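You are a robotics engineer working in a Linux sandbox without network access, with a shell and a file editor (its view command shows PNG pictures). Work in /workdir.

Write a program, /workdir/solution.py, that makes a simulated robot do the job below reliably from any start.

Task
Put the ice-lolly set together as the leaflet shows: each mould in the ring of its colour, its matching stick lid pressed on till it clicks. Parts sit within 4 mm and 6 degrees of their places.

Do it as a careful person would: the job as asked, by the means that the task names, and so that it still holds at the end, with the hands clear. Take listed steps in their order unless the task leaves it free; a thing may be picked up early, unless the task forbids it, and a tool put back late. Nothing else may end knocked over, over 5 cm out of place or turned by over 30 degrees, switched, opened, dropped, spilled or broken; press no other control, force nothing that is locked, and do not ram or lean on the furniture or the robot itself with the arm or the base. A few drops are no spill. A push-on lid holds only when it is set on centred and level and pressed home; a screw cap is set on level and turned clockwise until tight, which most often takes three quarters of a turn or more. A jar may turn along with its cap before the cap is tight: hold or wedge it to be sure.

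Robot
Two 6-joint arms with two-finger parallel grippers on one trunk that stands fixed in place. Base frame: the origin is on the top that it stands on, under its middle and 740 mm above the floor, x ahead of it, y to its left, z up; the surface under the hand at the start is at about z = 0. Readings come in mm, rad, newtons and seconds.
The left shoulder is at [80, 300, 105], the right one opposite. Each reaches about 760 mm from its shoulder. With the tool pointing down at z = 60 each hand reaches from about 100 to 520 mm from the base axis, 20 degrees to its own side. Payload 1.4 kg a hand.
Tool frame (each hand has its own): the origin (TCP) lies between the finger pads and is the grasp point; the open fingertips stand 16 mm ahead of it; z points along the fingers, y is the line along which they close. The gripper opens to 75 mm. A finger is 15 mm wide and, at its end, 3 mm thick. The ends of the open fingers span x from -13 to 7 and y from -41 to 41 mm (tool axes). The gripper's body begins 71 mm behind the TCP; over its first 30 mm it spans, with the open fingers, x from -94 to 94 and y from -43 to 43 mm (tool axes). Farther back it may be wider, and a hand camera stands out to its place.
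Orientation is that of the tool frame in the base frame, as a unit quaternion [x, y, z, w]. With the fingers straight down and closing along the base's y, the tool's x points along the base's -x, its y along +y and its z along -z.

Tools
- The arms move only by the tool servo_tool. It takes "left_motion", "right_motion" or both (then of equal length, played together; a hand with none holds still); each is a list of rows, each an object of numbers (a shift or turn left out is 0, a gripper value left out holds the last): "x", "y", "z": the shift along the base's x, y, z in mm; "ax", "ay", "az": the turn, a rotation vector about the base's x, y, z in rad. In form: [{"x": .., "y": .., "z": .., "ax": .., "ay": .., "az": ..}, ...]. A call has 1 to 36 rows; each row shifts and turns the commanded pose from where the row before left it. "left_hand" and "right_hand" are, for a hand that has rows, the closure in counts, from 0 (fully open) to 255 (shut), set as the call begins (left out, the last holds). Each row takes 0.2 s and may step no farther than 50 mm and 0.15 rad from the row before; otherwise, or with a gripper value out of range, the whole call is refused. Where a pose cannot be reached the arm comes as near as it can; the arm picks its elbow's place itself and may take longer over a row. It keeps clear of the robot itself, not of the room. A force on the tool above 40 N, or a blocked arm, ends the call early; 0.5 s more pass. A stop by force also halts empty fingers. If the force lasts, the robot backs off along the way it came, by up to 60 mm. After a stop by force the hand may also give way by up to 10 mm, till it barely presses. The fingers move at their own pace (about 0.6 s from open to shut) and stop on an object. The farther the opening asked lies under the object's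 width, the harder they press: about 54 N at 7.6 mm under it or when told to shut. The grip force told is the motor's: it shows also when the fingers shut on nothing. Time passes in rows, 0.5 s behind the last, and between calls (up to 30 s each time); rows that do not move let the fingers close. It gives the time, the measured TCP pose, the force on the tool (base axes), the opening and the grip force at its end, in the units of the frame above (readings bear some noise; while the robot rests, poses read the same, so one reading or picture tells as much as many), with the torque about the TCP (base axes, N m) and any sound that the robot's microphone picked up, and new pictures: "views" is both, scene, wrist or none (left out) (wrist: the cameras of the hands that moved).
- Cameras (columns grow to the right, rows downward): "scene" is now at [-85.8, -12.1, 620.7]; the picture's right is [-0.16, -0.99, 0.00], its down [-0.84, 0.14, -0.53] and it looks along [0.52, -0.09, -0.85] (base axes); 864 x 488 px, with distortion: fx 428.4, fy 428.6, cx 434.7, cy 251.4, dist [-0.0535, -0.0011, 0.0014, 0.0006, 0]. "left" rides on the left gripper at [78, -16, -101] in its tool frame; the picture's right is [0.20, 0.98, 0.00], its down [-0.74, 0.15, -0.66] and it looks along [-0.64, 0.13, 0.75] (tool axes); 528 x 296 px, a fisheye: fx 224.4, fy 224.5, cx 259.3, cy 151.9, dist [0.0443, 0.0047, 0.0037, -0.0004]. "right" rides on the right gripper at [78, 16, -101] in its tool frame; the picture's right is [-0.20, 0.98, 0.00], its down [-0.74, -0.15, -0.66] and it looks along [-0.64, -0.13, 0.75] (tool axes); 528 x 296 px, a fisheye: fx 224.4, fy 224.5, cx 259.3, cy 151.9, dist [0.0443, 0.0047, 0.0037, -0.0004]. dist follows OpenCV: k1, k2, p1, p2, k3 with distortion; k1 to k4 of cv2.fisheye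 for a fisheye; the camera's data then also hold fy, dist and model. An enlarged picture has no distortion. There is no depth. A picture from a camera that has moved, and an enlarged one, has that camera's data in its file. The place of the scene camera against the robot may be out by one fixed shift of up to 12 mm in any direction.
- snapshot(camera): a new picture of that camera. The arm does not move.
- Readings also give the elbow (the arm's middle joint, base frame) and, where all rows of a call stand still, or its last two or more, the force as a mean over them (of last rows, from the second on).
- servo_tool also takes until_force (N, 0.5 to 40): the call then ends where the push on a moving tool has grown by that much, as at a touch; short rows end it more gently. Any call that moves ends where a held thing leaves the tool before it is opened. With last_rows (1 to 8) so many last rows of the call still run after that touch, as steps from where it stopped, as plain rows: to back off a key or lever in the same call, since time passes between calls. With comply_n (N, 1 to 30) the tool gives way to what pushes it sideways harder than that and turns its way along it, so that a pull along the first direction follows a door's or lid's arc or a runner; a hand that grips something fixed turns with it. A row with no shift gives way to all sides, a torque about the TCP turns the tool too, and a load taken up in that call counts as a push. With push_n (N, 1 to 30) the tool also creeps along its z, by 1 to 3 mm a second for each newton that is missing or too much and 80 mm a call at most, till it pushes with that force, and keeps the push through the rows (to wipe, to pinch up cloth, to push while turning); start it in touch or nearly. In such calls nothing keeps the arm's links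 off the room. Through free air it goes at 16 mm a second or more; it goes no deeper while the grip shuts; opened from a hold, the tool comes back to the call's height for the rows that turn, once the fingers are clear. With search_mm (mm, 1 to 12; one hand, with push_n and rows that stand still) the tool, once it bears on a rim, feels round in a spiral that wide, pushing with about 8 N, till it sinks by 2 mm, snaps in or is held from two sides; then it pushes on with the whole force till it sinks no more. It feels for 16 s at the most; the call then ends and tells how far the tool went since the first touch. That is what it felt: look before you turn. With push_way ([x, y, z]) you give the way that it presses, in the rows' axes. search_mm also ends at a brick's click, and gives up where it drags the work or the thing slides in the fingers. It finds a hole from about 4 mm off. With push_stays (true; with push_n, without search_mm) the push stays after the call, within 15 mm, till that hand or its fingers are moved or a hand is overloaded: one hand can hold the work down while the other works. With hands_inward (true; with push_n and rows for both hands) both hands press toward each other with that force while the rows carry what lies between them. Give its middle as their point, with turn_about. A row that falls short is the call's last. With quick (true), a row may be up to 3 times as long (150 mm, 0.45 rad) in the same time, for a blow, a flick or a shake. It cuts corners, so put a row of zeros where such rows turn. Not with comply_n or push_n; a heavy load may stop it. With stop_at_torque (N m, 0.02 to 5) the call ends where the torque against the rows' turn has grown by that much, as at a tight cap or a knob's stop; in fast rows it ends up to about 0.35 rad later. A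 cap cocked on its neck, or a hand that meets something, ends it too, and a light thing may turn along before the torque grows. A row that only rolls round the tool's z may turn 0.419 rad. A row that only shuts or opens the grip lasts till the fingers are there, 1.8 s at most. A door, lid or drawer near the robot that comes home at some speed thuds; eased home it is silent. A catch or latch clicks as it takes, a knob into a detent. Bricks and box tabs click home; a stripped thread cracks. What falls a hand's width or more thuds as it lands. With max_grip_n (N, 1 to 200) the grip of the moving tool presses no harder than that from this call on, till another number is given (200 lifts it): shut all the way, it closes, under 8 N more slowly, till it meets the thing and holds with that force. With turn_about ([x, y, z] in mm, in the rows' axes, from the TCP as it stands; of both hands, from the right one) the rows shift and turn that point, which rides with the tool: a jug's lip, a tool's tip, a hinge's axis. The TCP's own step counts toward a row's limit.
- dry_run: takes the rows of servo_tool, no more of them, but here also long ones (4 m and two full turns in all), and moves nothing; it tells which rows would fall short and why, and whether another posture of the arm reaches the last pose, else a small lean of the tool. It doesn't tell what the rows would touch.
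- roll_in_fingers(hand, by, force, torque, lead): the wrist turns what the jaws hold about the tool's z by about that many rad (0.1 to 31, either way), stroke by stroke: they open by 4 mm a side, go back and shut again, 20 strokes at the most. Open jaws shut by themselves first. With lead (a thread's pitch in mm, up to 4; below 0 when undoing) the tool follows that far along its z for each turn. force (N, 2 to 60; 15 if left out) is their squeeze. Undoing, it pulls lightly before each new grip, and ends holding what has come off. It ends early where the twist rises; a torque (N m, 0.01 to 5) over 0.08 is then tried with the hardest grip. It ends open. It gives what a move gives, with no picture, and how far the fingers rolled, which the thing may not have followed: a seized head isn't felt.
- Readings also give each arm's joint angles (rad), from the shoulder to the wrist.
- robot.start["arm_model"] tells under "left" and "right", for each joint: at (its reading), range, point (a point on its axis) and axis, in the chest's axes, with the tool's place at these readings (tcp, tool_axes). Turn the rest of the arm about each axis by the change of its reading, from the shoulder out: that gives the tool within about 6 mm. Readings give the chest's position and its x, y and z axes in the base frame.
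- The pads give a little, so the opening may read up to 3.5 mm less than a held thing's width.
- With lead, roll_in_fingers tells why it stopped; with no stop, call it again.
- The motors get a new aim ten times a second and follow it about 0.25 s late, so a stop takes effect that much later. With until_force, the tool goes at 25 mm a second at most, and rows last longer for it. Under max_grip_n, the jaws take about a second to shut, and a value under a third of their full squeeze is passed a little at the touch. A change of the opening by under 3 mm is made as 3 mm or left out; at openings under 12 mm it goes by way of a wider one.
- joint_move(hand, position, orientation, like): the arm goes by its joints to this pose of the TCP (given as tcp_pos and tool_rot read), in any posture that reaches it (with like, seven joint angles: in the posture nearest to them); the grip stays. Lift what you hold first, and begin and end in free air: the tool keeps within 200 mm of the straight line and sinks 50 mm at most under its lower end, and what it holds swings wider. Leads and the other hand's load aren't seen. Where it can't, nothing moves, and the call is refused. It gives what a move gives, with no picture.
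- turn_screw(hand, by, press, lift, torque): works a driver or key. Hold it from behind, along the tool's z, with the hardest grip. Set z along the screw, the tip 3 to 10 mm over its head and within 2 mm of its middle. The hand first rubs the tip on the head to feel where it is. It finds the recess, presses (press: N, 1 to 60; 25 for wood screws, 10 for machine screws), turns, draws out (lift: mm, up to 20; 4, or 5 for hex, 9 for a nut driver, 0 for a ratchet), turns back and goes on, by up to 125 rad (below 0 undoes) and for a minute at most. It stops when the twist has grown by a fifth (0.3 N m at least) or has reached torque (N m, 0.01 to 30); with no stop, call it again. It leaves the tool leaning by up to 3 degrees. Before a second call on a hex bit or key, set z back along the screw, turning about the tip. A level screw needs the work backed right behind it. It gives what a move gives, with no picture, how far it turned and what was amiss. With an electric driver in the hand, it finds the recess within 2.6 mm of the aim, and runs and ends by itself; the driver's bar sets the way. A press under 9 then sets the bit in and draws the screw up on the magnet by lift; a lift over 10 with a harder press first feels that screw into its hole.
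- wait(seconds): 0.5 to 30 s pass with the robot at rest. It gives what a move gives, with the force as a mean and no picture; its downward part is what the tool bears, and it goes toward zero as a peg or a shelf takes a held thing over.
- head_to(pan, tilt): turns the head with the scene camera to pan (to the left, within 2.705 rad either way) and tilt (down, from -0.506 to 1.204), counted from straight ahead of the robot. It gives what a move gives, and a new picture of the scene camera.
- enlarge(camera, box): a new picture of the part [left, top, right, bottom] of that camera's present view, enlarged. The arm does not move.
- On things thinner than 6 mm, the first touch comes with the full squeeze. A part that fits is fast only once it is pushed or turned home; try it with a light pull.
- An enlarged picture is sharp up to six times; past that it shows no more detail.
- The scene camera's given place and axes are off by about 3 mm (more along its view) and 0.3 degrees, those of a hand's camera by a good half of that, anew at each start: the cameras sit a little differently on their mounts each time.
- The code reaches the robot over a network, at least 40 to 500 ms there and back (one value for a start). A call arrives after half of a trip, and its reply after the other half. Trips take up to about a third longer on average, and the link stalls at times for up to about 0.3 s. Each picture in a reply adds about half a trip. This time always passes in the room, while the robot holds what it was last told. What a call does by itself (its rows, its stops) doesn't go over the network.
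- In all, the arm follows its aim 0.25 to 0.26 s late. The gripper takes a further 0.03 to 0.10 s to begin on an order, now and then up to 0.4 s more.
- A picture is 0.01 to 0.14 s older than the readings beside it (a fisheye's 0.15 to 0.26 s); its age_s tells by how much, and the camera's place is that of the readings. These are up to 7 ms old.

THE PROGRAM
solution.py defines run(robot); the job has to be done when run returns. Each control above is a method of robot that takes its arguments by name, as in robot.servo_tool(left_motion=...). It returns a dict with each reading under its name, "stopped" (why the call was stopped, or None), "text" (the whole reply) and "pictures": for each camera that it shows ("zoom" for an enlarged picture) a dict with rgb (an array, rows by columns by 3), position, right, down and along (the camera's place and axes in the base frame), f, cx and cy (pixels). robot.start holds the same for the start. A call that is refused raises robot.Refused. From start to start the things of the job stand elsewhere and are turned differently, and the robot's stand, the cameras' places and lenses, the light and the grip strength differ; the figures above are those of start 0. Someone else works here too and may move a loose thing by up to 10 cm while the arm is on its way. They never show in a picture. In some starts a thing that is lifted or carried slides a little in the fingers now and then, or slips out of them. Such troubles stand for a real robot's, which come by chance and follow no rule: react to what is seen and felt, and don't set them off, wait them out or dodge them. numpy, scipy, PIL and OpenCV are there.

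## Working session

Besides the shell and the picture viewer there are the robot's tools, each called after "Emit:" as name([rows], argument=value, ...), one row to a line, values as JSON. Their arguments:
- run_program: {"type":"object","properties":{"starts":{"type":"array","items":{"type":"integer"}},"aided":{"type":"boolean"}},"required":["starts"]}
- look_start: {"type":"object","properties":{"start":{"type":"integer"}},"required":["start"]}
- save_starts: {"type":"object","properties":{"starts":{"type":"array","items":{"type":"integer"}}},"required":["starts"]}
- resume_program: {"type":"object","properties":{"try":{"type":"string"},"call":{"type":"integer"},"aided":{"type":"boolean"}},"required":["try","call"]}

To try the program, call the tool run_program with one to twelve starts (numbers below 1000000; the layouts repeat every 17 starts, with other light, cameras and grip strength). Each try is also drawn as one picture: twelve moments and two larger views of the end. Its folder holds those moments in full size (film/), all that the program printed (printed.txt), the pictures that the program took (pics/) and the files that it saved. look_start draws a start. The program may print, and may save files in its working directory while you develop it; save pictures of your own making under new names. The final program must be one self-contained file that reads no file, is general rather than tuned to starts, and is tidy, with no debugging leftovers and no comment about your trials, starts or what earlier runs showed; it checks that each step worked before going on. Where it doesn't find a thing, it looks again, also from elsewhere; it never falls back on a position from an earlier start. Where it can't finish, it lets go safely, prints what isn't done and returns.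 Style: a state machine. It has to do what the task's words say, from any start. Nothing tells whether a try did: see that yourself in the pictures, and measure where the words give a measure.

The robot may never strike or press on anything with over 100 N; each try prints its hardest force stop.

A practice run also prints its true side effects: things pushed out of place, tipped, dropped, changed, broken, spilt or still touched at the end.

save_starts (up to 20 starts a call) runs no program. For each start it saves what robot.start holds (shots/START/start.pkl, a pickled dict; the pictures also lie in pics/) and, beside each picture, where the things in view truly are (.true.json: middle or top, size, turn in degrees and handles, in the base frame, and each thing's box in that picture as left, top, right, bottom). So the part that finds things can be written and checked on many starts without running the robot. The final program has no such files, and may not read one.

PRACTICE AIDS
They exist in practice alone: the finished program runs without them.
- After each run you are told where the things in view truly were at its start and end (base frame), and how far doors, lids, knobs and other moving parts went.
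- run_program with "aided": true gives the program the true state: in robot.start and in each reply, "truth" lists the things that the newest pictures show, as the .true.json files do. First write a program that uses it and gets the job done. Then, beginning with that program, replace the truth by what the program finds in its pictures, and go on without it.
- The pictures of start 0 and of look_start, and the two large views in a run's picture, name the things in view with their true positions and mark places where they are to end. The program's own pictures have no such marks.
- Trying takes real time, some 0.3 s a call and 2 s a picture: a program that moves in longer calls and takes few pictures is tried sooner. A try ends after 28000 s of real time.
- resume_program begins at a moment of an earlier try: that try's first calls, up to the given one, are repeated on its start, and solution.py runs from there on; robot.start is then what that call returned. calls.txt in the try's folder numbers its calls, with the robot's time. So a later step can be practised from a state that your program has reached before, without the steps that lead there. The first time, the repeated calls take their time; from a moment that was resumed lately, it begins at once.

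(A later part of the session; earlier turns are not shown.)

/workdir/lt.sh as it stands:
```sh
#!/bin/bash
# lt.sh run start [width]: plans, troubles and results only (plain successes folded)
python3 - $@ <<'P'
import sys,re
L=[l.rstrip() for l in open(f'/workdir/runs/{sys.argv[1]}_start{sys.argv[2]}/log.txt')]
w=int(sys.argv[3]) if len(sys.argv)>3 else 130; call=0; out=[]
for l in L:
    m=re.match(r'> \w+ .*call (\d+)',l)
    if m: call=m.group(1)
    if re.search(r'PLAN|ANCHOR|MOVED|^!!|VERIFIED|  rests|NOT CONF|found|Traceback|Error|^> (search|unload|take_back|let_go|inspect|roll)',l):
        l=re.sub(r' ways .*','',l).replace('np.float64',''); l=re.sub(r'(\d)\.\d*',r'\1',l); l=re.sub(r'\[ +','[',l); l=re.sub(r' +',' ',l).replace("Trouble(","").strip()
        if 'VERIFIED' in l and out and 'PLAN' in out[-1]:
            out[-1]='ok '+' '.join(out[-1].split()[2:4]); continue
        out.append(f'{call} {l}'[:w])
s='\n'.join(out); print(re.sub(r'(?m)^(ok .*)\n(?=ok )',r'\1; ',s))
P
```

```bash
cd /workdir; cat x_foot.py; for s in 1 4 6 7 8 12 13 2; do echo "== $s"; grep EXP runs/062_start$s/log.txt | cut -c1-200; ./lt.sh 062 $s 150; done
```

```text
import sys,os,re
sys.path.insert(0,'/workdir')
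import dev, core
from core import *
N=int(re.search(r'start(\d+)',os.getcwd()).group(1))
S=dict(phase=0,colour=None,tries=0)
_choose=Job.choose
def choose(self):
    P=self.planner
    if self.hold is not None or not all(a.calibrated() for a in self.arms): return _choose(self)
    if S['phase']==0:
        rng=np.random.default_rng(N); d=rng.choice([0,-15,15,-35,35]); yaw=rng.choice([90,-90])
        moulds=sorted([t for t in self.things if t.kind=='mould' and t.sure],key=lambda t:norm(t.middle()-ARM_BASE['left']))
        for part in moulds[:4]:
            for x,h in ((160,2),(170,2),(160,12),(180,6)):
                T=shifted(resting_pose('mould',86.3,rad(yaw)),(x,300+d,h))
                if Obstacles(members_of(self.things,part)).clearance(apply(T,part.skin()),0.,3.)<1: continue
                if self.adopt(part,lambda seat:best_move(P.places(part,part.T),P.places(part,T),8)):
                    S.update(phase=1,colour=part.colour); dev.log('EXP lay',part.name,x,d,yaw); return self.reach
        dev.log('EXP no lay'); return None
    part=self.known('mould',S['colour'])
    if not part: return _choose(self)
    if S['phase']==1:
        S['tries']+=1
        if part.middle()[0]>132 and part.middle()[0]<200 and S['tries']<3 and abs(part.T[2,2])<0.3:
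            space=P.space(self.arms[0],part); way=unit(np.cross(EZ,part.T[:3,2])); way*=-np.sign(way[0])
            core.STROKE=max(15.,part.middle()[0]-125)
            trials=sorted(strokes(space,part,way,-52,-22,36),key=lambda t:t[0]); core.STROKE=40.
            for risk,sp,*how in trials:
                take=risk<20 and Stance(sp,part,part.T,*how)
                if take: self.adopt(part,lambda seat:Move(risk,take,None)); dev.log('EXP push'); return self.reach
        S['phase']=2; P.failed=[]; self.carries[part.kind,part.colour]=0
        dev.log('EXP PLAN retrieve from',dev.brief(part),'truth',self.robot.truth[dev.tname(part)]['centre'],'axis',part.T[:3,2].round(2).tolist())
    if self.carries[part.kind,part.colour]>=7: return None
    return _choose(self)
choose.__name__='choose'
Job.choose=choose
Job.next_step=lambda self:[p for p in self.loose() if p.kind=='mould' and p.colour==S['colour']]
Job.clear_way=lambda self,step:False
_carry=Job.carry
def carry(self):
    if S['phase']==2 and self.to_seat: dev.log('EXP PLAN retrieved'); return None
    return _carry(self)
Job.carry=carry
dev.wrap_state('choose')
def run(robot):
    core.MOST_TROUBLES=10
    dev.run(robot)
== 1
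EXP lay yellow mould 160 15 -90
EXP push
EXP push
EXP PLAN retrieve from yellow mould [157.9 312.   19.6] t87 truth [158.0, 312.0, 18.0] axis [0.02, -1.0, 0.05]
EXP PLAN retrieved
39 PLAN yellow mould [266 187 50] t1 left w42 lean 60 r1 to [160 272 23] t86
53 MOVED yellow lolly mould [163, 314, 20] -> [157, 312, 18] t 86 call 54
55 rests yellow mould [158 312 19] t88
59 PLAN yellow mould [158 312 19] t88 left w75 lean -108 r1 to ROLL
69 > roll yellow mould call 69
71 found yellow mould [158 312 19] t87
81 PLAN yellow mould [158 312 19] t87 left w73 lean -107 r1 to ROLL
92 > roll yellow mould call 92
94 found yellow mould [157 312 19] t87
104 EXP PLAN retrieve from yellow mould [157 312 19] t87 truth [158, 312, 18] axis [0, -1, 0]
104 PLAN yellow mould [157 312 19] t87 left w42 lean 60 r1 to SEAT
104 PLAN yellow mould [157 312 19] t87 left w42 lean 60 r1 to SEAT
112 EXP PLAN retrieved
== 4
EXP lay red mould 160 -35 -90
EXP push
EXP push
EXP PLAN retrieve from red mould [161.2 262.9  19.4] t87 truth [161.0, 263.0, 19.0] axis [-0.01, -1.0, 0.05]
EXP PLAN retrieved
40 PLAN red mould [244 202 50] t1 left w42 lean 75 r0 to [160 222 23] t86
56 rests red mould [161 263 18] t88
60 PLAN red mould [161 263 18] t88 left w75 lean -105 r1 to ROLL
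70 > roll red mould call 70
72 found red mould [161 262 19] t87
82 PLAN red mould [161 262 19] t87 left w67 lean -105 r1 to ROLL
95 > roll red mould call 95
97 found red mould [161 262 19] t87
107 EXP PLAN retrieve from red mould [161 262 19] t87 truth [161, 263, 19] axis [-0, -1, 0]
107 PLAN red mould [161 262 19] t87 left w42 lean 60 r1 to SEAT
107 PLAN red mould [161 262 19] t87 left w42 lean 60 r1 to SEAT
116 EXP PLAN retrieved
== 6
EXP lay yellow mould 160 15 -90
EXP push
EXP push
EXP PLAN retrieve from yellow mould [156.  310.5  19.9] t88 truth [155.0, 310.0, 19.0] axis [0.0, -1.0, 0.04]
EXP PLAN retrieved
38 PLAN yellow mould [257 266 50] t1 left w42 lean 60 r0 to [160 272 23] t86
56 rests yellow mould [156 310 19] t89
60 PLAN yellow mould [156 310 19] t89 left w75 lean -108 r1 to ROLL
71 > roll yellow mould call 71
73 found yellow mould [155 310 20] t88
83 PLAN yellow mould [155 310 20] t88 left w73 lean -107 r1 to ROLL
93 > roll yellow mould call 93
95 found yellow mould [156 310 19] t88
105 EXP PLAN retrieve from yellow mould [156 310 19] t88 truth [155, 310, 19] axis [0, -1, 0]
105 PLAN yellow mould [156 310 19] t88 left w42 lean 60 r1 to SEAT
105 PLAN yellow mould [156 310 19] t88 left w42 lean 60 r1 to SEAT
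113 EXP PLAN retrieved
== 7
EXP lay red mould 170 35 -90
EXP push
EXP push
EXP PLAN retrieve from red mould [164.4 236.   19.7] t87 truth [164.0, 236.0, 19.0] axis [-0.99, -0.12, 0.05]
EXP PLAN retrieved
39 PLAN red mould [246 281 50] t1 left w42 lean 60 r4 to [170 292 23] t86
48 !! carry 'the left arm was stopped: stopped in row 10 (left hand): the held thing left the tool; the commanded pose is now the measured one')
50 found red mould [182 180 19] t87
60 PLAN red mould [182 180 19] t87 left w75 lean 85 r0 to ROLL
70 > roll red mould call 70
70 MOVED red lolly mould [182, 181, 19] -> [168, 211, 18] t 86 call 71
72 found red mould [167 210 19] t87
82 PLAN red mould [167 210 19] t87 left w75 lean -89 r0 to ROLL
92 > roll red mould call 92
92 MOVED red lolly mould [168, 211, 18] -> [164, 236, 19] t 86 call 93
94 found red mould [164 236 19] t87
104 EXP PLAN retrieve from red mould [164 236 19] t87 truth [164, 236, 19] axis [-0, -0, 0]
105 PLAN red mould [164 236 19] t87 left w42 lean -105 r1 to [266 -87 21] t86
105 PLAN red mould [164 236 19] t87 left w42 lean -105 r1 to [266 -87 21] t86
124 rests red mould [310 -92 15] t88
127 PLAN red mould [310 -92 15] t88 left w42 lean 60 r0 to SEAT
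127 PLAN red mould [310 -92 15] t88 left w42 lean 60 r0 to SEAT
136 EXP PLAN retrieved
== 8
EXP lay red mould 160 -35 90
EXP push
EXP push
EXP PLAN retrieve from red mould [163.  264.2  18.7] t86 truth [162.0, 264.0, 19.0] axis [-0.01, 1.0, 0.07]
EXP PLAN retrieved
40 PLAN red mould [259 380 50] t1 left w42 lean -75 r2 to [160 307 23] t86
57 rests red mould [162 263 20] t86
61 PLAN red mould [162 263 20] t86 left w74 lean 67 r1 to ROLL
71 > roll red mould call 71
73 found red mould [163 264 18] t86
83 PLAN red mould [163 264 18] t86 left w75 lean 68 r1 to ROLL
94 > roll red mould call 94
96 found red mould [163 264 18] t86
106 EXP PLAN retrieve from red mould [163 264 18] t86 truth [162, 264, 19] axis [-0, 1, 0]
106 PLAN red mould [163 264 18] t86 left w36 lean -90 r1 to [173 51 21] t86
106 PLAN red mould [163 264 18] t86 left w36 lean -90 r1 to [173 51 21] t86
124 MOVED red lolly mould [179, 12, 19] -> [187, 13, 19] t 86 call 125
126 rests red mould [188 13 19 ] t86
129 PLAN red mould [188 13 19 ] t86 right w42 lean 75 r0 to SEAT
129 PLAN red mould [188 13 19 ] t86 right w42 lean 75 r0 to SEAT
134 PLAN red mould [187 12 22] t86 right w42 lean 75 r0 to SEAT
134 PLAN red mould [187 12 22] t86 right w42 lean 75 r0 to SEAT
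141 EXP PLAN retrieved
== 12
EXP lay red mould 160 -35 90
EXP PLAN retrieve from red mould [237.  264.3  26.7] t85 truth [236.0, 264.0, 26.0] axis [0.93, 0.35, 0.08]
EXP PLAN retrieved
35 PLAN red mould [265 199 50] t1 left w36 lean -60 r1 to [160 307 33] t86
46 MOVED yellow lolly mould [269, 308, 51] -> [272, 315, 51] t 0 call 47
46 !! carry 'the left arm was stopped: stopped in row 9 (left hand): the held thing left the tool; the commanded pose is now the measured one')
48 found red mould [237 264 26] t85
59 EXP PLAN retrieve from red mould [237 264 26] t85 truth [236, 264, 26] axis [0, 0, 0]
60 > inspect blue lid call 60
60 found blue lid [437 -198 23] t113
63 PLAN red mould [237 264 26] t85 left w36 lean 120 r1 to [142 83 21] t86
63 PLAN red mould [237 264 26] t85 left w36 lean 120 r1 to [142 83 21] t86
84 rests red mould [152 129 21] t88
87 PLAN red mould [152 129 21] t88 right w42 lean -60 r2 to SEAT
87 PLAN red mould [152 129 21] t88 right w42 lean -60 r2 to SEAT
94 EXP PLAN retrieved
== 13
EXP lay red mould 160 35 -90
EXP push
EXP push
EXP PLAN retrieve from red mould [169.3 332.7  19.1] t87 truth [169.0, 333.0, 18.0] axis [0.03, -1.0, 0.05]
EXP PLAN retrieved
36 fit11 NOT CONFIRMED lid rack [378 -308 -0 ] t0
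47 PLAN red mould [254 342 50] t1 left w42 lean 75 r4 to [160 292 23] t86
61 MOVED red lolly mould [158, 334, 19] -> [167, 333, 19] t 86 call 62
63 rests red mould [170 333 16] t88
66 fit18 NOT CONFIRMED lid rack [378 -308 -0 ] t0
76 PLAN red mould [170 333 16] t88 left w63 lean -72 r1 to ROLL
86 > roll red mould call 86
88 found red mould [169 332 19] t87
98 PLAN red mould [169 332 19] t87 left w75 lean -69 r1 to ROLL
108 > roll red mould call 108
110 found red mould [169 332 19] t87
120 EXP PLAN retrieve from red mould [169 332 19] t87 truth [169, 333, 18] axis [0, -1, 0]
120 PLAN red mould [169 332 19] t87 left w42 lean 60 r1 to SEAT
120 PLAN red mould [169 332 19] t87 left w42 lean 60 r1 to SEAT
127 EXP PLAN retrieved
== 2
EXP no lay
```

```bash
cd /workdir && cp solution_stub.py solution.py && cat solution_stub.py && cat t_end.py | head -40
```

```text
import sys
sys.path.insert(0,'/workdir')
import dev
def run(robot): dev.run(robot)
"""End check from the last logged truth of aided runs."""
import sys,glob,json,numpy as np
from core import RINGS
for d in sorted(sum((glob.glob(f'/workdir/runs/{r}_start*') for r in sys.argv[1:]),[])):
    try: t=json.load(open(d+'/end.json'))
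    except FileNotFoundError: print(d,'no end'); continue
    s=t['steel lolly stand']; a=np.radians(s['yaw']); R=np.array([[np.cos(a),-np.sin(a)],[np.sin(a),np.cos(a)]])
    e=[np.linalg.norm(np.array(t['white rack plate']['centre'])-(*s['centre'][:2],67))]; tl=[]
    for c,xy in RINGS.items():
        for n,z in (('lolly mould',54.5),('stick lid',89)):
            o=t[f'{c} {n}']; e.append(np.linalg.norm(np.array(o['centre'])-(*(R@xy+s['centre'][:2]),z))); tl.append(o['tilt'])
    print(d[14:],f'{max(e):.1f}mm {max(tl)}deg',end=' | ')
```

Emit:
run_program(starts=[174,180,181,185,186,187,188,201,202,203,204,205], aided=true)

```text
start 174: the program ran to its end; ended at 1050 s after 475 calls; force stops 0; side effects: none; picture: runs/063_start174/film.png
truly, at the start (base frame, mm): steel lolly stand middle [376.0, -162.0, 34.0], turned -145.0 degrees; white rack plate middle [249.0, -478.0, 25.0], turned 110.0 degrees; green lolly mould middle [415.0, 205.0, 51.0], turned -90.0 degrees; purple lolly mould middle [488.0, 108.0, 51.0], turned -165.0 degrees; orange lolly mould middle [415.0, 45.0, 51.0], turned -90.0 degrees; yellow lolly mould middle [330.0, 205.0, 51.0], turned -90.0 degrees; red lolly mould middle [244.0, 202.0, 51.0], turned -163.0 degrees; blue lolly mould middle [495.0, 181.0, 51.0], turned 52.0 degrees; blue stick lid middle [545.0, -233.0, 24.0], turned -82.0 degrees; yellow stick lid middle [580.0, -459.0, 17.0], turned 73.0 degrees; red stick lid middle [497.0, -565.0, 56.0], turned -90.0 degrees; orange stick lid middle [422.0, -405.0, 56.0], turned -90.0 degrees; green stick lid middle [422.0, -485.0, 56.0], turned -90.0 degrees; purple stick lid middle [422.0, -565.0, 56.0], turned -90.0 degrees; small teal t-shirt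 middle [366.0, 349.0, 42.0], its own corners (two of the hem, then the upper outer ends) [[363.0, 414.0, 5.0], [372.0, 356.0, 5.0], [263.0, 313.0, 5.0], [444.0, 402.0, 5.0]], the middle of its top edge [346.0, 303.0, 12.0], 17% lying open; washing basket middle [355.0, 355.0, 45.0], turned 180.0 degrees
truly, at the end (base frame, mm): steel lolly stand middle [376.0, -162.0, 34.0], turned -145.0 degrees; white rack plate middle [376.0, -162.0, 67.0], turned -145.0 degrees; green lolly mould middle [403.0, -87.0, 55.0], turned -99.0 degrees; purple lolly mould middle [298.0, -161.0, 55.0], turned 140.0 degrees; orange lolly mould middle [403.0, -200.0, 55.0], turned -136.0 degrees; yellow lolly mould middle [350.0, -235.0, 55.0], turned 170.0 degrees; red lolly mould middle [456.0, -163.0, 55.0], turned 134.0 degrees; blue lolly mould middle [351.0, -125.0, 55.0], turned -9.0 degrees; blue stick lid middle [351.0, -125.0, 89.0], turned 99.0 degrees; yellow stick lid middle [350.0, -235.0, 89.0], turned -30.0 degrees; red stick lid middle [456.0, -163.0, 89.0], turned -36.0 degrees; orange stick lid middle [403.0, -200.0, 89.0], turned -45.0 degrees; green stick lid middle [403.0, -87.0, 89.0], turned -33.0 degrees; purple stick lid middle [298.0, -161.0, 89.0], turned 3.0 degrees
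calls 475 undone 0 carries 16 troubles 2 real 763s cpu 68s

start 180: the program ran to its end; ended at 1265 s after 655 calls; force stops 0; side effects: none; picture: runs/063_start180/film.png
truly, at the start (base frame, mm): steel lolly stand middle [381.0, -77.0, 34.0], turned -90.0 degrees; white rack plate middle [293.0, -456.0, 25.0], turned 95.0 degrees; green lolly mould middle [510.0, 287.0, 51.0], turned 130.0 degrees; purple lolly mould middle [418.0, 208.0, 51.0], turned -91.0 degrees; orange lolly mould middle [517.0, 84.0, 51.0], turned 88.0 degrees; yellow lolly mould middle [228.0, 231.0, 51.0], turned 62.0 degrees; red lolly mould middle [202.0, 157.0, 43.0], turned -93.0 degrees; blue lolly mould middle [625.0, 216.0, 18.0], turned -100.0 degrees; blue stick lid middle [484.0, -303.0, 56.0], turned -82.0 degrees; yellow stick lid middle [496.0, -382.0, 56.0], turned -82.0 degrees; red stick lid middle [491.0, -595.0, 24.0], turned -5.0 degrees; orange stick lid middle [413.0, -217.0, 24.0], turned 75.0 degrees; green stick lid middle [421.0, -393.0, 56.0], turned -82.0 degrees; purple stick lid middle [507.0, -635.0, 24.0], turned 158.0 degrees; left mould board middle [378.0, 209.0, 22.0], turned -91.0 degrees; small teal t-shirt middle [369.0, 449.0, 43.0], its own corners (two of the hem, then the upper outer ends) [[363.0, 514.0, 5.0], [372.0, 456.0, 5.0], [263.0, 413.0, 5.0], [444.0, 502.0, 5.0]], the middle of its top edge [347.0, 403.0, 12.0], 16% lying open
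truly, at the end (base frame, mm): steel lolly stand middle [381.0, -77.0, 34.0], turned -90.0 degrees; white rack plate middle [381.0, -77.0, 67.0], turned -90.0 degrees; green lolly mould middle [335.0, -11.0, 55.0], turned 75.0 degrees; purple lolly mould middle [336.0, -141.0, 55.0], turned -105.0 degrees; orange lolly mould middle [428.0, -76.0, 55.0], turned 45.0 degrees; yellow lolly mould middle [428.0, -140.0, 55.0], turned 10.0 degrees; red lolly mould middle [427.0, -12.0, 55.0], turned -102.0 degrees; blue lolly mould middle [337.0, -76.0, 55.0], turned 15.0 degrees; blue stick lid middle [337.0, -76.0, 89.0], turned -20.0 degrees; yellow stick lid middle [428.0, -140.0, 89.0], turned -30.0 degrees; red stick lid middle [427.0, -12.0, 89.0], turned -41.0 degrees; orange stick lid middle [428.0, -76.0, 89.0], turned 57.0 degrees; green stick lid middle [335.0, -11.0, 89.0], turned -4.0 degrees; purple stick lid middle [336.0, -141.0, 89.0], turned 153.0 degrees
calls 655 undone 0 carries 23 troubles 3 real 906s cpu 106s

start 181: the program ran to its end; ended at 1269 s after 577 calls; force stops 0; side effects: none; picture: runs/063_start181/film.png
truly, at the start (base frame, mm): steel lolly stand middle [242.0, -74.0, 34.0], turned -75.0 degrees; white rack plate middle [244.0, -461.0, 25.0], turned 92.0 degrees; green lolly mould middle [473.0, 265.0, 51.0], turned 66.0 degrees; purple lolly mould middle [462.0, 153.0, 51.0], turned 137.0 degrees; orange lolly mould middle [383.0, 18.0, 19.0], turned 158.0 degrees; yellow lolly mould middle [173.0, 278.0, 51.0], turned 92.0 degrees; red lolly mould middle [178.0, 201.0, 51.0], turned 129.0 degrees; blue lolly mould middle [280.0, 145.0, 51.0], turned -90.0 degrees; blue stick lid middle [458.0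, -150.0, 24.0], turned 158.0 degrees; yellow stick lid middle [499.0, -639.0, 24.0], turned -79.0 degrees; red stick lid middle [443.0, -446.0, 56.0], turned -90.0 degrees; orange stick lid middle [321.0, -273.0, 32.0], turned -21.0 degrees; green stick lid middle [367.0, -366.0, 56.0], turned -90.0 degrees; purple stick lid middle [368.0, -446.0, 56.0], turned -90.0 degrees; left mould board middle [325.0, 225.0, 22.0], turned -90.0 degrees; small teal t-shirt middle [319.0, 449.0, 43.0], its own corners (two of the hem, then the upper outer ends) [[313.0, 514.0, 5.0], [322.0, 456.0, 5.0], [213.0, 413.0, 5.0], [394.0, 502.0, 5.0]], the middle of its top edge [297.0, 403.0, 12.0], 16% lying open
truly, at the end (base frame, mm): steel lolly stand middle [242.0, -74.0, 34.0], turned -75.0 degrees; white rack plate middle [242.0, -73.0, 67.0], turned -75.0 degrees; green lolly mould middle [182.0, -22.0, 55.0], turned 0.0 degrees; purple lolly mould middle [215.0, -147.0, 55.0], turned 87.0 degrees; orange lolly mould middle [285.0, -63.0, 55.0], turned -1.0 degrees; yellow lolly mould middle [302.0, -123.0, 55.0], turned 60.0 degrees; red lolly mould middle [270.0, 1.0, 55.0], turned 103.0 degrees; blue lolly mould middle [198.0, -84.0, 55.0], turned -120.0 degrees; blue stick lid middle [198.0, -84.0, 89.0], turned -49.0 degrees; yellow stick lid middle [302.0, -123.0, 89.0], turned 26.0 degrees; red stick lid middle [270.0, 1.0, 89.0], turned 1.0 degrees; orange stick lid middle [285.0, -63.0, 89.0], turned 94.0 degrees; green stick lid middle [182.0, -22.0, 89.0], turned -18.0 degrees; purple stick lid middle [215.0, -147.0, 89.0], turned -46.0 degrees
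calls 577 undone 0 carries 18 troubles 3 real 892s cpu 88s

start 185: the program ran to its end; ended at 885 s after 471 calls; force stops 0; side effects: none; picture: runs/063_start185/film.png
truly, at the start (base frame, mm): steel lolly stand middle [316.0, 36.0, 34.0], turned 0.0 degrees; white rack plate middle [295.0, -268.0, 25.0], turned -85.0 degrees; green lolly mould middle [476.0, 373.0, 51.0], turned 78.0 degrees; purple lolly mould middle [415.0, 325.0, 51.0], turned -90.0 degrees; orange lolly mould middle [385.0, 133.0, 24.0], turned 20.0 degrees; yellow lolly mould middle [270.0, 432.0, 51.0], turned 145.0 degrees; red lolly mould middle [248.0, 349.0, 51.0], turned 66.0 degrees; blue lolly mould middle [478.0, 264.0, 51.0], turned -86.0 degrees; blue stick lid middle [492.0, -16.0, 24.0], turned 119.0 degrees; yellow stick lid middle [492.0, -251.0, 56.0], turned -85.0 degrees; red stick lid middle [565.0, -367.0, 24.0], turned -6.0 degrees; orange stick lid middle [410.0, -178.0, 56.0], turned -85.0 degrees; green stick lid middle [417.0, -258.0, 56.0], turned -85.0 degrees; purple stick lid middle [424.0, -337.0, 56.0], turned -85.0 degrees; right mould board middle [370.0, -262.0, 32.0], turned -85.0 degrees; left mould board middle [375.0, 325.0, 22.0], turned -90.0 degrees
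truly, at the end (base frame, mm): steel lolly stand middle [316.0, 36.0, 34.0], turned 0.0 degrees; white rack plate middle [317.0, 37.0, 67.0], turned 0.0 degrees; green lolly mould middle [252.0, -9.0, 55.0], turned 44.0 degrees; purple lolly mould middle [382.0, -8.0, 55.0], turned -134.0 degrees; orange lolly mould middle [318.0, 82.0, 55.0], turned -75.0 degrees; yellow lolly mould middle [382.0, 83.0, 55.0], turned 38.0 degrees; red lolly mould middle [253.0, 84.0, 55.0], turned 95.0 degrees; blue lolly mould middle [317.0, -8.0, 55.0], turned -127.0 degrees; blue stick lid middle [317.0, -8.0, 89.0], turned -131.0 degrees; yellow stick lid middle [382.0, 83.0, 89.0], turned -18.0 degrees; red stick lid middle [253.0, 84.0, 89.0], turned -62.0 degrees; orange stick lid middle [318.0, 82.0, 89.0], turned -51.0 degrees; green stick lid middle [252.0, -9.0, 89.0], turned -34.0 degrees; purple stick lid middle [382.0, -8.0, 89.0], turned -33.0 degrees
calls 471 undone 0 carries 17 troubles 0 real 688s cpu 65s

start 186: the program ran to its end; ended at 1788 s after 925 calls; force stops 0; side effects: none; picture: runs/063_start186/film.png
truly, at the start (base frame, mm): steel lolly stand middle [381.0, 9.0, 34.0], turned 158.0 degrees; white rack plate middle [246.0, -279.0, 25.0], turned 177.0 degrees; green lolly mould middle [524.0, 263.0, 51.0], turned -9.0 degrees; purple lolly mould middle [516.0, 344.0, 51.0], turned 136.0 degrees; orange lolly mould middle [474.0, 191.0, 51.0], turned 89.0 degrees; yellow lolly mould middle [280.0, 404.0, 51.0], turned -162.0 degrees; red lolly mould middle [235.0, 293.0, 51.0], turned -70.0 degrees; blue lolly mould middle [324.0, 231.0, 51.0], turned -95.0 degrees; blue stick lid middle [497.0, -205.0, 56.0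], turned -90.0 degrees; yellow stick lid middle [497.0, -285.0, 56.0], turned -90.0 degrees; red stick lid middle [559.0, -394.0, 24.0], turned -3.0 degrees; orange stick lid middle [373.0, -159.0, 32.0], turned -141.0 degrees; green stick lid middle [390.0, -373.0, 32.0], turned -27.0 degrees; purple stick lid middle [474.0, -445.0, 24.0], turned -37.0 degrees; right mould board middle [375.0, -285.0, 32.0], turned -90.0 degrees; left mould board middle [375.0, 307.0, 22.0], turned -95.0 degrees
truly, at the end (base frame, mm): steel lolly stand middle [381.0, 9.0, 34.0], turned 158.0 degrees; white rack plate middle [382.0, 9.0, 67.0], turned 158.0 degrees; green lolly mould middle [459.0, 28.0, 55.0], turned -40.0 degrees; purple lolly mould middle [339.0, 75.0, 55.0], turned 77.0 degrees; orange lolly mould middle [365.0, -35.0, 55.0], turned 53.0 degrees; yellow lolly mould middle [305.0, -9.0, 55.0], turned 78.0 degrees; red lolly mould middle [425.0, -57.0, 55.0], turned -162.0 degrees; blue lolly mould middle [400.0, 53.0, 55.0], turned -97.0 degrees; blue stick lid middle [400.0, 53.0, 89.0], turned -39.0 degrees; yellow stick lid middle [305.0, -9.0, 89.0], turned 0.0 degrees; red stick lid middle [425.0, -57.0, 89.0], turned -155.0 degrees; orange stick lid middle [365.0, -35.0, 89.0], turned 67.0 degrees; green stick lid middle [459.0, 28.0, 89.0], turned -108.0 degrees; purple stick lid middle [339.0, 75.0, 89.0], turned 169.0 degrees
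calls 925 undone 0 carries 26 troubles 16 real 1277s cpu 153s

start 187: the program ran to its end; ended at 1219 s after 509 calls; force stops 0; side effects: none; picture: runs/063_start187/film.png
truly, at the start (base frame, mm): steel lolly stand middle [353.0, -59.0, 34.0], turned 92.0 degrees; white rack plate middle [246.0, -367.0, 25.0], turned -111.0 degrees; green lolly mould middle [490.0, 233.0, 51.0], turned -99.0 degrees; purple lolly mould middle [415.0, 225.0, 51.0], turned -90.0 degrees; orange lolly mould middle [503.0, 124.0, 51.0], turned 50.0 degrees; yellow lolly mould middle [131.0, 140.0, 19.0], turned 90.0 degrees; red lolly mould middle [245.0, 219.0, 51.0], turned 163.0 degrees; blue lolly mould middle [498.0, 307.0, 51.0], turned -89.0 degrees; blue stick lid middle [526.0, -132.0, 24.0], turned -152.0 degrees; yellow stick lid middle [555.0, -363.0, 24.0], turned -26.0 degrees; red stick lid middle [441.0, -552.0, 24.0], turned -120.0 degrees; orange stick lid middle [414.0, -301.0, 56.0], turned -85.0 degrees; green stick lid middle [421.0, -381.0, 56.0], turned -85.0 degrees; purple stick lid middle [429.0, -460.0, 56.0], turned -85.0 degrees; left mould board middle [375.0, 225.0, 22.0], turned -90.0 degrees; small teal t-shirt middle [369.0, 449.0, 43.0], its own corners (two of the hem, then the upper outer ends) [[363.0, 514.0, 5.0], [372.0, 456.0, 5.0], [263.0, 413.0, 5.0], [444.0, 502.0, 5.0]], the middle of its top edge [347.0, 403.0, 12.0], 16% lying open
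truly, at the end (base frame, mm): steel lolly stand middle [353.0, -59.0, 34.0], turned 92.0 degrees; white rack plate middle [353.0, -59.0, 67.0], turned 92.0 degrees; green lolly mould middle [402.0, -122.0, 55.0], turned -110.0 degrees; purple lolly mould middle [397.0, 7.0, 55.0], turned -106.0 degrees; orange lolly mould middle [308.0, -60.0, 55.0], turned 21.0 degrees; yellow lolly mould middle [304.0, 4.0, 55.0], turned 102.0 degrees; red lolly mould middle [309.0, -126.0, 55.0], turned 171.0 degrees; blue lolly mould middle [399.0, -58.0, 55.0], turned -145.0 degrees; blue stick lid middle [399.0, -58.0, 89.0], turned -40.0 degrees; yellow stick lid middle [304.0, 4.0, 89.0], turned -151.0 degrees; red stick lid middle [309.0, -126.0, 89.0], turned 178.0 degrees; orange stick lid middle [308.0, -60.0, 89.0], turned -31.0 degrees; green stick lid middle [402.0, -122.0, 89.0], turned -31.0 degrees; purple stick lid middle [397.0, 7.0, 89.0], turned -13.0 degrees
calls 509 undone 0 carries 19 troubles 1 real 842s cpu 85s

start 188: the program ran to its end; ended at 1016 s after 530 calls; force stops 0; side effects: none; picture: runs/063_start188/film.png
truly, at the start (base frame, mm): steel lolly stand middle [345.0, -80.0, 34.0], turned -90.0 degrees; white rack plate middle [214.0, -420.0, 25.0], turned 96.0 degrees; green lolly mould middle [313.0, 87.0, 51.0], turned -12.0 degrees; purple lolly mould middle [415.0, 225.0, 51.0], turned -90.0 degrees; orange lolly mould middle [415.0, 145.0, 51.0], turned -90.0 degrees; yellow lolly mould middle [266.0, 187.0, 51.0], turned 157.0 degrees; red lolly mould middle [330.0, 225.0, 51.0], turned -90.0 degrees; blue lolly mould middle [497.0, 242.0, 51.0], turned 142.0 degrees; blue stick lid middle [524.0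, -21.0, 24.0], turned 42.0 degrees; yellow stick lid middle [560.0, -406.0, 24.0], turned -38.0 degrees; red stick lid middle [497.0, -465.0, 56.0], turned -90.0 degrees; orange stick lid middle [550.0, -159.0, 24.0], turned -52.0 degrees; green stick lid middle [423.0, -470.0, 30.0], turned 162.0 degrees; purple stick lid middle [553.0, -535.0, 24.0], turned -2.0 degrees; left mould board middle [375.0, 225.0, 22.0], turned -90.0 degrees; small teal t-shirt middle [369.0, 449.0, 43.0], its own corners (two of the hem, then the upper outer ends) [[363.0, 514.0, 5.0], [372.0, 456.0, 5.0], [263.0, 413.0, 5.0], [444.0, 502.0, 5.0]], the middle of its top edge [347.0, 403.0, 12.0], 16% lying open
truly, at the end (base frame, mm): steel lolly stand middle [345.0, -80.0, 34.0], turned -90.0 degrees; white rack plate middle [346.0, -79.0, 67.0], turned -90.0 degrees; green lolly mould middle [300.0, -15.0, 55.0], turned -34.0 degrees; purple lolly mould middle [300.0, -142.0, 55.0], turned -132.0 degrees; orange lolly mould middle [391.0, -80.0, 55.0], turned -132.0 degrees; yellow lolly mould middle [390.0, -144.0, 55.0], turned 135.0 degrees; red lolly mould middle [392.0, -16.0, 55.0], turned -99.0 degrees; blue lolly mould middle [301.0, -80.0, 55.0], turned 110.0 degrees; blue stick lid middle [301.0, -80.0, 89.0], turned -148.0 degrees; yellow stick lid middle [390.0, -144.0, 89.0], turned -111.0 degrees; red stick lid middle [392.0, -16.0, 89.0], turned -31.0 degrees; orange stick lid middle [391.0, -80.0, 89.0], turned -154.0 degrees; green stick lid middle [300.0, -15.0, 89.0], turned -123.0 degrees; purple stick lid middle [300.0, -142.0, 89.0], turned -71.0 degrees
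calls 530 undone 0 carries 19 troubles 1 real 787s cpu 93s

start 201: the program ran to its end; ended at 982 s after 519 calls; force stops 0; side effects: none; picture: runs/063_start201/film.png
truly, at the start (base frame, mm): steel lolly stand middle [270.0, -52.0, 34.0], turned -87.0 degrees; white rack plate middle [222.0, -385.0, 25.0], turned 99.0 degrees; green lolly mould middle [469.0, 308.0, 51.0], turned -39.0 degrees; purple lolly mould middle [458.0, 386.0, 51.0], turned -33.0 degrees; orange lolly mould middle [476.0, 109.0, 43.0], turned -160.0 degrees; yellow lolly mould middle [217.0, 326.0, 51.0], turned -152.0 degrees; red lolly mould middle [218.0, 243.0, 51.0], turned -179.0 degrees; blue lolly mould middle [427.0, 241.0, 51.0], turned -12.0 degrees; blue stick lid middle [450.0, 40.0, 24.0], turned 53.0 degrees; yellow stick lid middle [476.0, -578.0, 24.0], turned 148.0 degrees; red stick lid middle [369.0, -540.0, 24.0], turned -107.0 degrees; orange stick lid middle [444.0, -160.0, 24.0], turned -161.0 degrees; green stick lid middle [372.0, -335.0, 56.0], turned -90.0 degrees; purple stick lid middle [372.0, -415.0, 56.0], turned -90.0 degrees; left mould board middle [325.0, 275.0, 22.0], turned -90.0 degrees; right mould board middle [325.0, -335.0, 32.0], turned -90.0 degrees
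truly, at the end (base frame, mm): steel lolly stand middle [270.0, -52.0, 34.0], turned -87.0 degrees; white rack plate middle [271.0, -51.0, 67.0], turned -87.0 degrees; green lolly mould middle [222.0, 10.0, 55.0], turned -89.0 degrees; purple lolly mould middle [229.0, -118.0, 55.0], turned 173.0 degrees; orange lolly mould middle [317.0, -49.0, 55.0], turned -162.0 degrees; yellow lolly mould middle [319.0, -114.0, 55.0], turned 78.0 degrees; red lolly mould middle [313.0, 14.0, 55.0], turned 83.0 degrees; blue lolly mould middle [226.0, -55.0, 55.0], turned -132.0 degrees; blue stick lid middle [226.0, -55.0, 89.0], turned 135.0 degrees; yellow stick lid middle [319.0, -114.0, 89.0], turned 171.0 degrees; red stick lid middle [313.0, 14.0, 89.0], turned -15.0 degrees; orange stick lid middle [317.0, -49.0, 89.0], turned -77.0 degrees; green stick lid middle [222.0, 10.0, 89.0], turned -16.0 degrees; purple stick lid middle [229.0, -118.0, 89.0], turned 15.0 degrees
calls 519 undone 0 carries 18 troubles 0 real 703s cpu 59s

start 202: the program ran to its end; ended at 935 s after 456 calls; force stops 0; side effects: none; picture: runs/063_start202/film.png
truly, at the start (base frame, mm): steel lolly stand middle [316.0, 36.0, 34.0], turned 0.0 degrees; white rack plate middle [295.0, -268.0, 25.0], turned -85.0 degrees; green lolly mould middle [476.0, 373.0, 51.0], turned 78.0 degrees; purple lolly mould middle [415.0, 325.0, 51.0], turned -90.0 degrees; orange lolly mould middle [385.0, 133.0, 24.0], turned 20.0 degrees; yellow lolly mould middle [270.0, 432.0, 51.0], turned 145.0 degrees; red lolly mould middle [248.0, 349.0, 51.0], turned 66.0 degrees; blue lolly mould middle [478.0, 264.0, 51.0], turned -86.0 degrees; blue stick lid middle [492.0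, -16.0, 24.0], turned 119.0 degrees; yellow stick lid middle [492.0, -251.0, 56.0], turned -85.0 degrees; red stick lid middle [565.0, -367.0, 24.0], turned -6.0 degrees; orange stick lid middle [410.0, -178.0, 56.0], turned -85.0 degrees; green stick lid middle [417.0, -258.0, 56.0], turned -85.0 degrees; purple stick lid middle [424.0, -337.0, 56.0], turned -85.0 degrees; right mould board middle [370.0, -262.0, 32.0], turned -85.0 degrees; left mould board middle [375.0, 325.0, 22.0], turned -90.0 degrees
truly, at the end (base frame, mm): steel lolly stand middle [316.0, 36.0, 34.0], turned 0.0 degrees; white rack plate middle [316.0, 37.0, 67.0], turned 0.0 degrees; green lolly mould middle [253.0, -9.0, 55.0], turned 45.0 degrees; purple lolly mould middle [381.0, -9.0, 55.0], turned -135.0 degrees; orange lolly mould middle [317.0, 84.0, 55.0], turned 151.0 degrees; yellow lolly mould middle [381.0, 82.0, 55.0], turned 41.0 degrees; red lolly mould middle [252.0, 83.0, 55.0], turned 88.0 degrees; blue lolly mould middle [316.0, -10.0, 55.0], turned -119.0 degrees; blue stick lid middle [316.0, -10.0, 89.0], turned -130.0 degrees; yellow stick lid middle [381.0, 82.0, 89.0], turned -46.0 degrees; red stick lid middle [252.0, 83.0, 89.0], turned -118.0 degrees; orange stick lid middle [317.0, 84.0, 89.0], turned -47.0 degrees; green stick lid middle [253.0, -9.0, 89.0], turned -35.0 degrees; purple stick lid middle [381.0, -9.0, 89.0], turned -30.0 degrees
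calls 456 undone 0 carries 17 troubles 0 real 696s cpu 68s

start 203: the program ran to its end; ended at 1270 s after 624 calls; force stops 0; side effects: none; picture: runs/063_start203/film.png
truly, at the start (base frame, mm): steel lolly stand middle [381.0, 9.0, 34.0], turned 158.0 degrees; white rack plate middle [246.0, -279.0, 25.0], turned 177.0 degrees; green lolly mould middle [524.0, 263.0, 51.0], turned -9.0 degrees; purple lolly mould middle [516.0, 344.0, 51.0], turned 136.0 degrees; orange lolly mould middle [474.0, 191.0, 51.0], turned 89.0 degrees; yellow lolly mould middle [280.0, 404.0, 51.0], turned -162.0 degrees; red lolly mould middle [235.0, 293.0, 51.0], turned -70.0 degrees; blue lolly mould middle [324.0, 231.0, 51.0], turned -95.0 degrees; blue stick lid middle [497.0, -205.0, 56.0], turned -90.0 degrees; yellow stick lid middle [497.0, -285.0, 56.0], turned -90.0 degrees; red stick lid middle [559.0, -394.0, 24.0], turned -3.0 degrees; orange stick lid middle [373.0, -159.0, 32.0], turned -141.0 degrees; green stick lid middle [390.0, -373.0, 32.0], turned -27.0 degrees; purple stick lid middle [474.0, -445.0, 24.0], turned -37.0 degrees; right mould board middle [375.0, -285.0, 32.0], turned -90.0 degrees; left mould board middle [375.0, 307.0, 22.0], turned -95.0 degrees
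truly, at the end (base frame, mm): steel lolly stand middle [381.0, 9.0, 34.0], turned 158.0 degrees; white rack plate middle [380.0, 9.0, 67.0], turned 158.0 degrees; green lolly mould middle [457.0, 27.0, 55.0], turned -47.0 degrees; purple lolly mould middle [339.0, 75.0, 55.0], turned 107.0 degrees; orange lolly mould middle [364.0, -34.0, 55.0], turned 46.0 degrees; yellow lolly mould middle [305.0, -8.0, 55.0], turned 84.0 degrees; red lolly mould middle [423.0, -58.0, 55.0], turned 173.0 degrees; blue lolly mould middle [399.0, 50.0, 55.0], turned -99.0 degrees; blue stick lid middle [399.0, 50.0, 89.0], turned -40.0 degrees; yellow stick lid middle [305.0, -8.0, 89.0], turned -35.0 degrees; red stick lid middle [423.0, -58.0, 89.0], turned -168.0 degrees; orange stick lid middle [364.0, -34.0, 89.0], turned -152.0 degrees; green stick lid middle [457.0, 27.0, 89.0], turned 168.0 degrees; purple stick lid middle [339.0, 75.0, 89.0], turned -114.0 degrees
calls 624 undone 0 carries 21 troubles 3 real 940s cpu 122s

start 204: the program ran to its end; ended at 979 s after 512 calls; force stops 0; side effects: none; picture: runs/063_start204/film.png
truly, at the start (base frame, mm): steel lolly stand middle [353.0, -59.0, 34.0], turned 92.0 degrees; white rack plate middle [246.0, -367.0, 25.0], turned -111.0 degrees; green lolly mould middle [490.0, 233.0, 51.0], turned -99.0 degrees; purple lolly mould middle [415.0, 225.0, 51.0], turned -90.0 degrees; orange lolly mould middle [503.0, 124.0, 51.0], turned 50.0 degrees; yellow lolly mould middle [131.0, 140.0, 19.0], turned 90.0 degrees; red lolly mould middle [245.0, 219.0, 51.0], turned 163.0 degrees; blue lolly mould middle [498.0, 307.0, 51.0], turned -89.0 degrees; blue stick lid middle [526.0, -132.0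, 24.0], turned -152.0 degrees; yellow stick lid middle [555.0, -363.0, 24.0], turned -26.0 degrees; red stick lid middle [441.0, -552.0, 24.0], turned -120.0 degrees; orange stick lid middle [414.0, -301.0, 56.0], turned -85.0 degrees; green stick lid middle [421.0, -381.0, 56.0], turned -85.0 degrees; purple stick lid middle [429.0, -460.0, 56.0], turned -85.0 degrees; left mould board middle [375.0, 225.0, 22.0], turned -90.0 degrees; small teal t-shirt middle [369.0, 449.0, 43.0], its own corners (two of the hem, then the upper outer ends) [[363.0, 514.0, 5.0], [372.0, 456.0, 5.0], [263.0, 413.0, 5.0], [444.0, 502.0, 5.0]], the middle of its top edge [347.0, 403.0, 12.0], 16% lying open
truly, at the end (base frame, mm): steel lolly stand middle [353.0, -59.0, 34.0], turned 92.0 degrees; white rack plate middle [353.0, -58.0, 67.0], turned 92.0 degrees; green lolly mould middle [402.0, -121.0, 55.0], turned -98.0 degrees; purple lolly mould middle [397.0, 7.0, 55.0], turned -99.0 degrees; orange lolly mould middle [308.0, -60.0, 55.0], turned 40.0 degrees; yellow lolly mould middle [304.0, 4.0, 55.0], turned -140.0 degrees; red lolly mould middle [309.0, -125.0, 55.0], turned 177.0 degrees; blue lolly mould middle [398.0, -58.0, 55.0], turned -123.0 degrees; blue stick lid middle [399.0, -58.0, 89.0], turned -114.0 degrees; yellow stick lid middle [304.0, 4.0, 89.0], turned -152.0 degrees; red stick lid middle [309.0, -125.0, 89.0], turned 93.0 degrees; orange stick lid middle [308.0, -60.0, 89.0], turned -35.0 degrees; green stick lid middle [402.0, -121.0, 89.0], turned -28.0 degrees; purple stick lid middle [397.0, 7.0, 89.0], turned -13.0 degrees
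calls 512 undone 0 carries 17 troubles 0 real 747s cpu 77s

start 205: the program ran to its end; ended at 1188 s after 604 calls; force stops 0; side effects: none; picture: runs/063_start205/film.png
truly, at the start (base frame, mm): steel lolly stand middle [345.0, -80.0, 34.0], turned -90.0 degrees; white rack plate middle [214.0, -420.0, 25.0], turned 96.0 degrees; green lolly mould middle [313.0, 87.0, 51.0], turned -12.0 degrees; purple lolly mould middle [415.0, 225.0, 51.0], turned -90.0 degrees; orange lolly mould middle [415.0, 145.0, 51.0], turned -90.0 degrees; yellow lolly mould middle [266.0, 187.0, 51.0], turned 157.0 degrees; red lolly mould middle [330.0, 225.0, 51.0], turned -90.0 degrees; blue lolly mould middle [497.0, 242.0, 51.0], turned 142.0 degrees; blue stick lid middle [524.0, -21.0, 24.0], turned 42.0 degrees; yellow stick lid middle [560.0, -406.0, 24.0], turned -38.0 degrees; red stick lid middle [497.0, -465.0, 56.0], turned -90.0 degrees; orange stick lid middle [550.0, -159.0, 24.0], turned -52.0 degrees; green stick lid middle [423.0, -470.0, 30.0], turned 162.0 degrees; purple stick lid middle [553.0, -535.0, 24.0], turned -2.0 degrees; left mould board middle [375.0, 225.0, 22.0], turned -90.0 degrees; small teal t-shirt middle [369.0, 449.0, 43.0], its own corners (two of the hem, then the upper outer ends) [[363.0, 514.0, 5.0], [372.0, 456.0, 5.0], [263.0, 413.0, 5.0], [444.0, 502.0, 5.0]], the middle of its top edge [347.0, 403.0, 12.0], 16% lying open
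truly, at the end (base frame, mm): steel lolly stand middle [345.0, -80.0, 34.0], turned -90.0 degrees; white rack plate middle [346.0, -79.0, 67.0], turned -90.0 degrees; green lolly mould middle [300.0, -16.0, 55.0], turned -28.0 degrees; purple lolly mould middle [299.0, -142.0, 55.0], turned -140.0 degrees; orange lolly mould middle [390.0, -79.0, 55.0], turned -105.0 degrees; yellow lolly mould middle [391.0, -144.0, 55.0], turned 135.0 degrees; red lolly mould middle [392.0, -15.0, 55.0], turned -98.0 degrees; blue lolly mould middle [301.0, -80.0, 55.0], turned 43.0 degrees; blue stick lid middle [301.0, -80.0, 89.0], turned -144.0 degrees; yellow stick lid middle [391.0, -144.0, 89.0], turned -108.0 degrees; red stick lid middle [392.0, -15.0, 89.0], turned -31.0 degrees; orange stick lid middle [390.0, -79.0, 89.0], turned 160.0 degrees; green stick lid middle [300.0, -16.0, 89.0], turned -125.0 degrees; purple stick lid middle [299.0, -142.0, 89.0], turned -27.0 degrees
calls 604 undone 0 carries 21 troubles 4 real 906s cpu 110s
```

```bash
cd /workdir && cp keep/v5.py solution.py; PYTHONPATH=. python3 t_end.py 063; echo; ./lt.sh 063 186 150
```

```text
39 PLAN plate [246 -278 13] t0 right w8 lean -15 r0 to [258 -331 14 ] t0
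51 MOVED green stick lid [390, -373, 32] -> [380, -381, 25] t 71 call 54
51 !! lay_down 'the plate met something on its way down')
59 > unload plate call 59
63 !! lay_down 'the plate met something on its way down')
71 > unload plate call 71
81 rests plate [259 -377 13] t0
85 PLAN plate [259 -377 13] t0 right w8 lean 15 r0 to SEAT
99 !! seat_plate 'the right arm was stopped: stopped in row 2 (right hand): the held thing left the tool; the commanded pose is now the measured one')
110 fit27 NOT CONFIRMED stand [380 7 -0 ] t0
110 fit28 NOT CONFIRMED green lid [389 -372 32] t113 ((1374), (648))
110 found green lid [380 -380 25] t71
121 PLAN plate [382 9 55] t0 left w8 lean 30 r0 to SEAT
135 !! seat_plate 'the plate did not go down into its place')
160 !! seat_plate 'the plate did not go down into its place')
178 !! seat_plate 'the plate did not go down into its place')
191 > unload plate call 191
191 !! carry 'the left arm finds no free way')
191 > unload plate call 191
191 > take_back plate call 191
192 > let_go plate call 192
192 MOVED white rack plate [386, 7, 90] -> [381, 9, 67] t 0 call 194
206 PLAN plate [381 8 55] t0 left w8 lean 8 r0 to SEAT
219 !! seat_plate 'the plate did not go down into its place')
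234 !! seat_plate 'the plate did not go down into its place')
249 !! seat_plate 'the plate did not go down into its place')
258 > unload plate call 258
258 > take_back plate call 258
259 > let_go plate call 259
259 MOVED white rack plate [385, 8, 88] -> [380, 9, 67] t 0 call 261
273 PLAN plate [380 8 55] t0 left w8 lean 45 r4 to SEAT
286 !! seat_plate 'the plate did not go down into its place')
307 !! seat_plate 'the plate did not go down into its place')
328 !! seat_plate 'the plate did not go down into its place')
335 > unload plate call 335
342 rests plate [256 -230 13] t0
344 fit83 NOT CONFIRMED lid rack [376 -285 0 ] t0
354 PLAN plate [256 -230 13] t0 right w8 lean -7 r2 to SEAT
367 !! carry 'the right arm was stopped: stopped in row 5 (right hand): the held thing left the tool; the commanded pose is now the measured one')
380 fit87 NOT CONFIRMED lid rack [377 -284 -0 ] t0
ok plate [264; ok yellow mould; ok orange mould
475 PLAN red mould [235 292 50] t1 left w42 lean 30 r0 to SEAT
498 MOVED red lolly mould [424, -57, 68] -> [424, -57, 55] t 0 call 499
500 VERIFIED red mould [423 -57 54] t0
ok purple mould; ok blue mould; ok green mould
573 > inspect red lid call 573
573 found red lid [560 -393 23] t113
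576 PLAN yellow lid [498 -285 56 ] t1 right w16 lean 37 r0 to SEAT
584 !! grasp 'the right arm was stopped: stopped in row 7 (right hand): the held thing left the tool; the commanded pose is now the measured one')
586 found yellow lid [484 -276 77] t88
603 PLAN yellow lid [484 -276 77] t88 right w16 lean 112 r0 to [292 -353 28] t71
603 found yellow lid [502 -284 59] t11
ok yellow lid
637 PLAN orange lid [376 -159 29] t114 left w43 lean -67 r1 to [165 170 20] t71
655 MOVED orange stick lid [162, 163, 20] -> [153, 165, 17] t 71 call 656
657 rests orange lid [155 166 13] t70
660 PLAN orange lid [155 166 13] t70 left w16 lean 38 r0 to SEAT
675 !! seat_lid 'the orange lid did not go down into its place')
708 VERIFIED orange lid [365 -34 89 ] t0
711 PLAN red lid [560 -393 23] t113 right w43 lean 135 r1 to [289 -226 29 ] t112
728 MOVED red stick lid [287, -227, 38] -> [288, -224, 32] t 112 call 729
730 rests red lid [287 -223 33] t112
733 PLAN red lid [287 -223 33] t112 right w16 lean 112 r0 to [139 33 20] t71
749 rests red lid [139 22 15] t71
ok red lid
780 > inspect purple lid call 780
780 found purple lid [477 -442 24] t112
783 PLAN purple lid [477 -442 24] t112 right w43 lean 120 r1 to [323 -248 28] t71
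802 rests purple lid [320 -245 23] t70
ok purple lid; ok blue lid
864 PLAN green lid [380 -380 25] t71 right w8 lean 90 r2 to [266 -333 28] t71
883 rests green lid [261 -337 26] t70
ok green lidTraceback (most recent call last):
  File "/workdir/t_end.py", line 3, in <module>
    from core import RINGS
  File "/workdir/core.py", line 10, in <module>
    import cv2
ModuleNotFoundError: No module named 'cv2'
```

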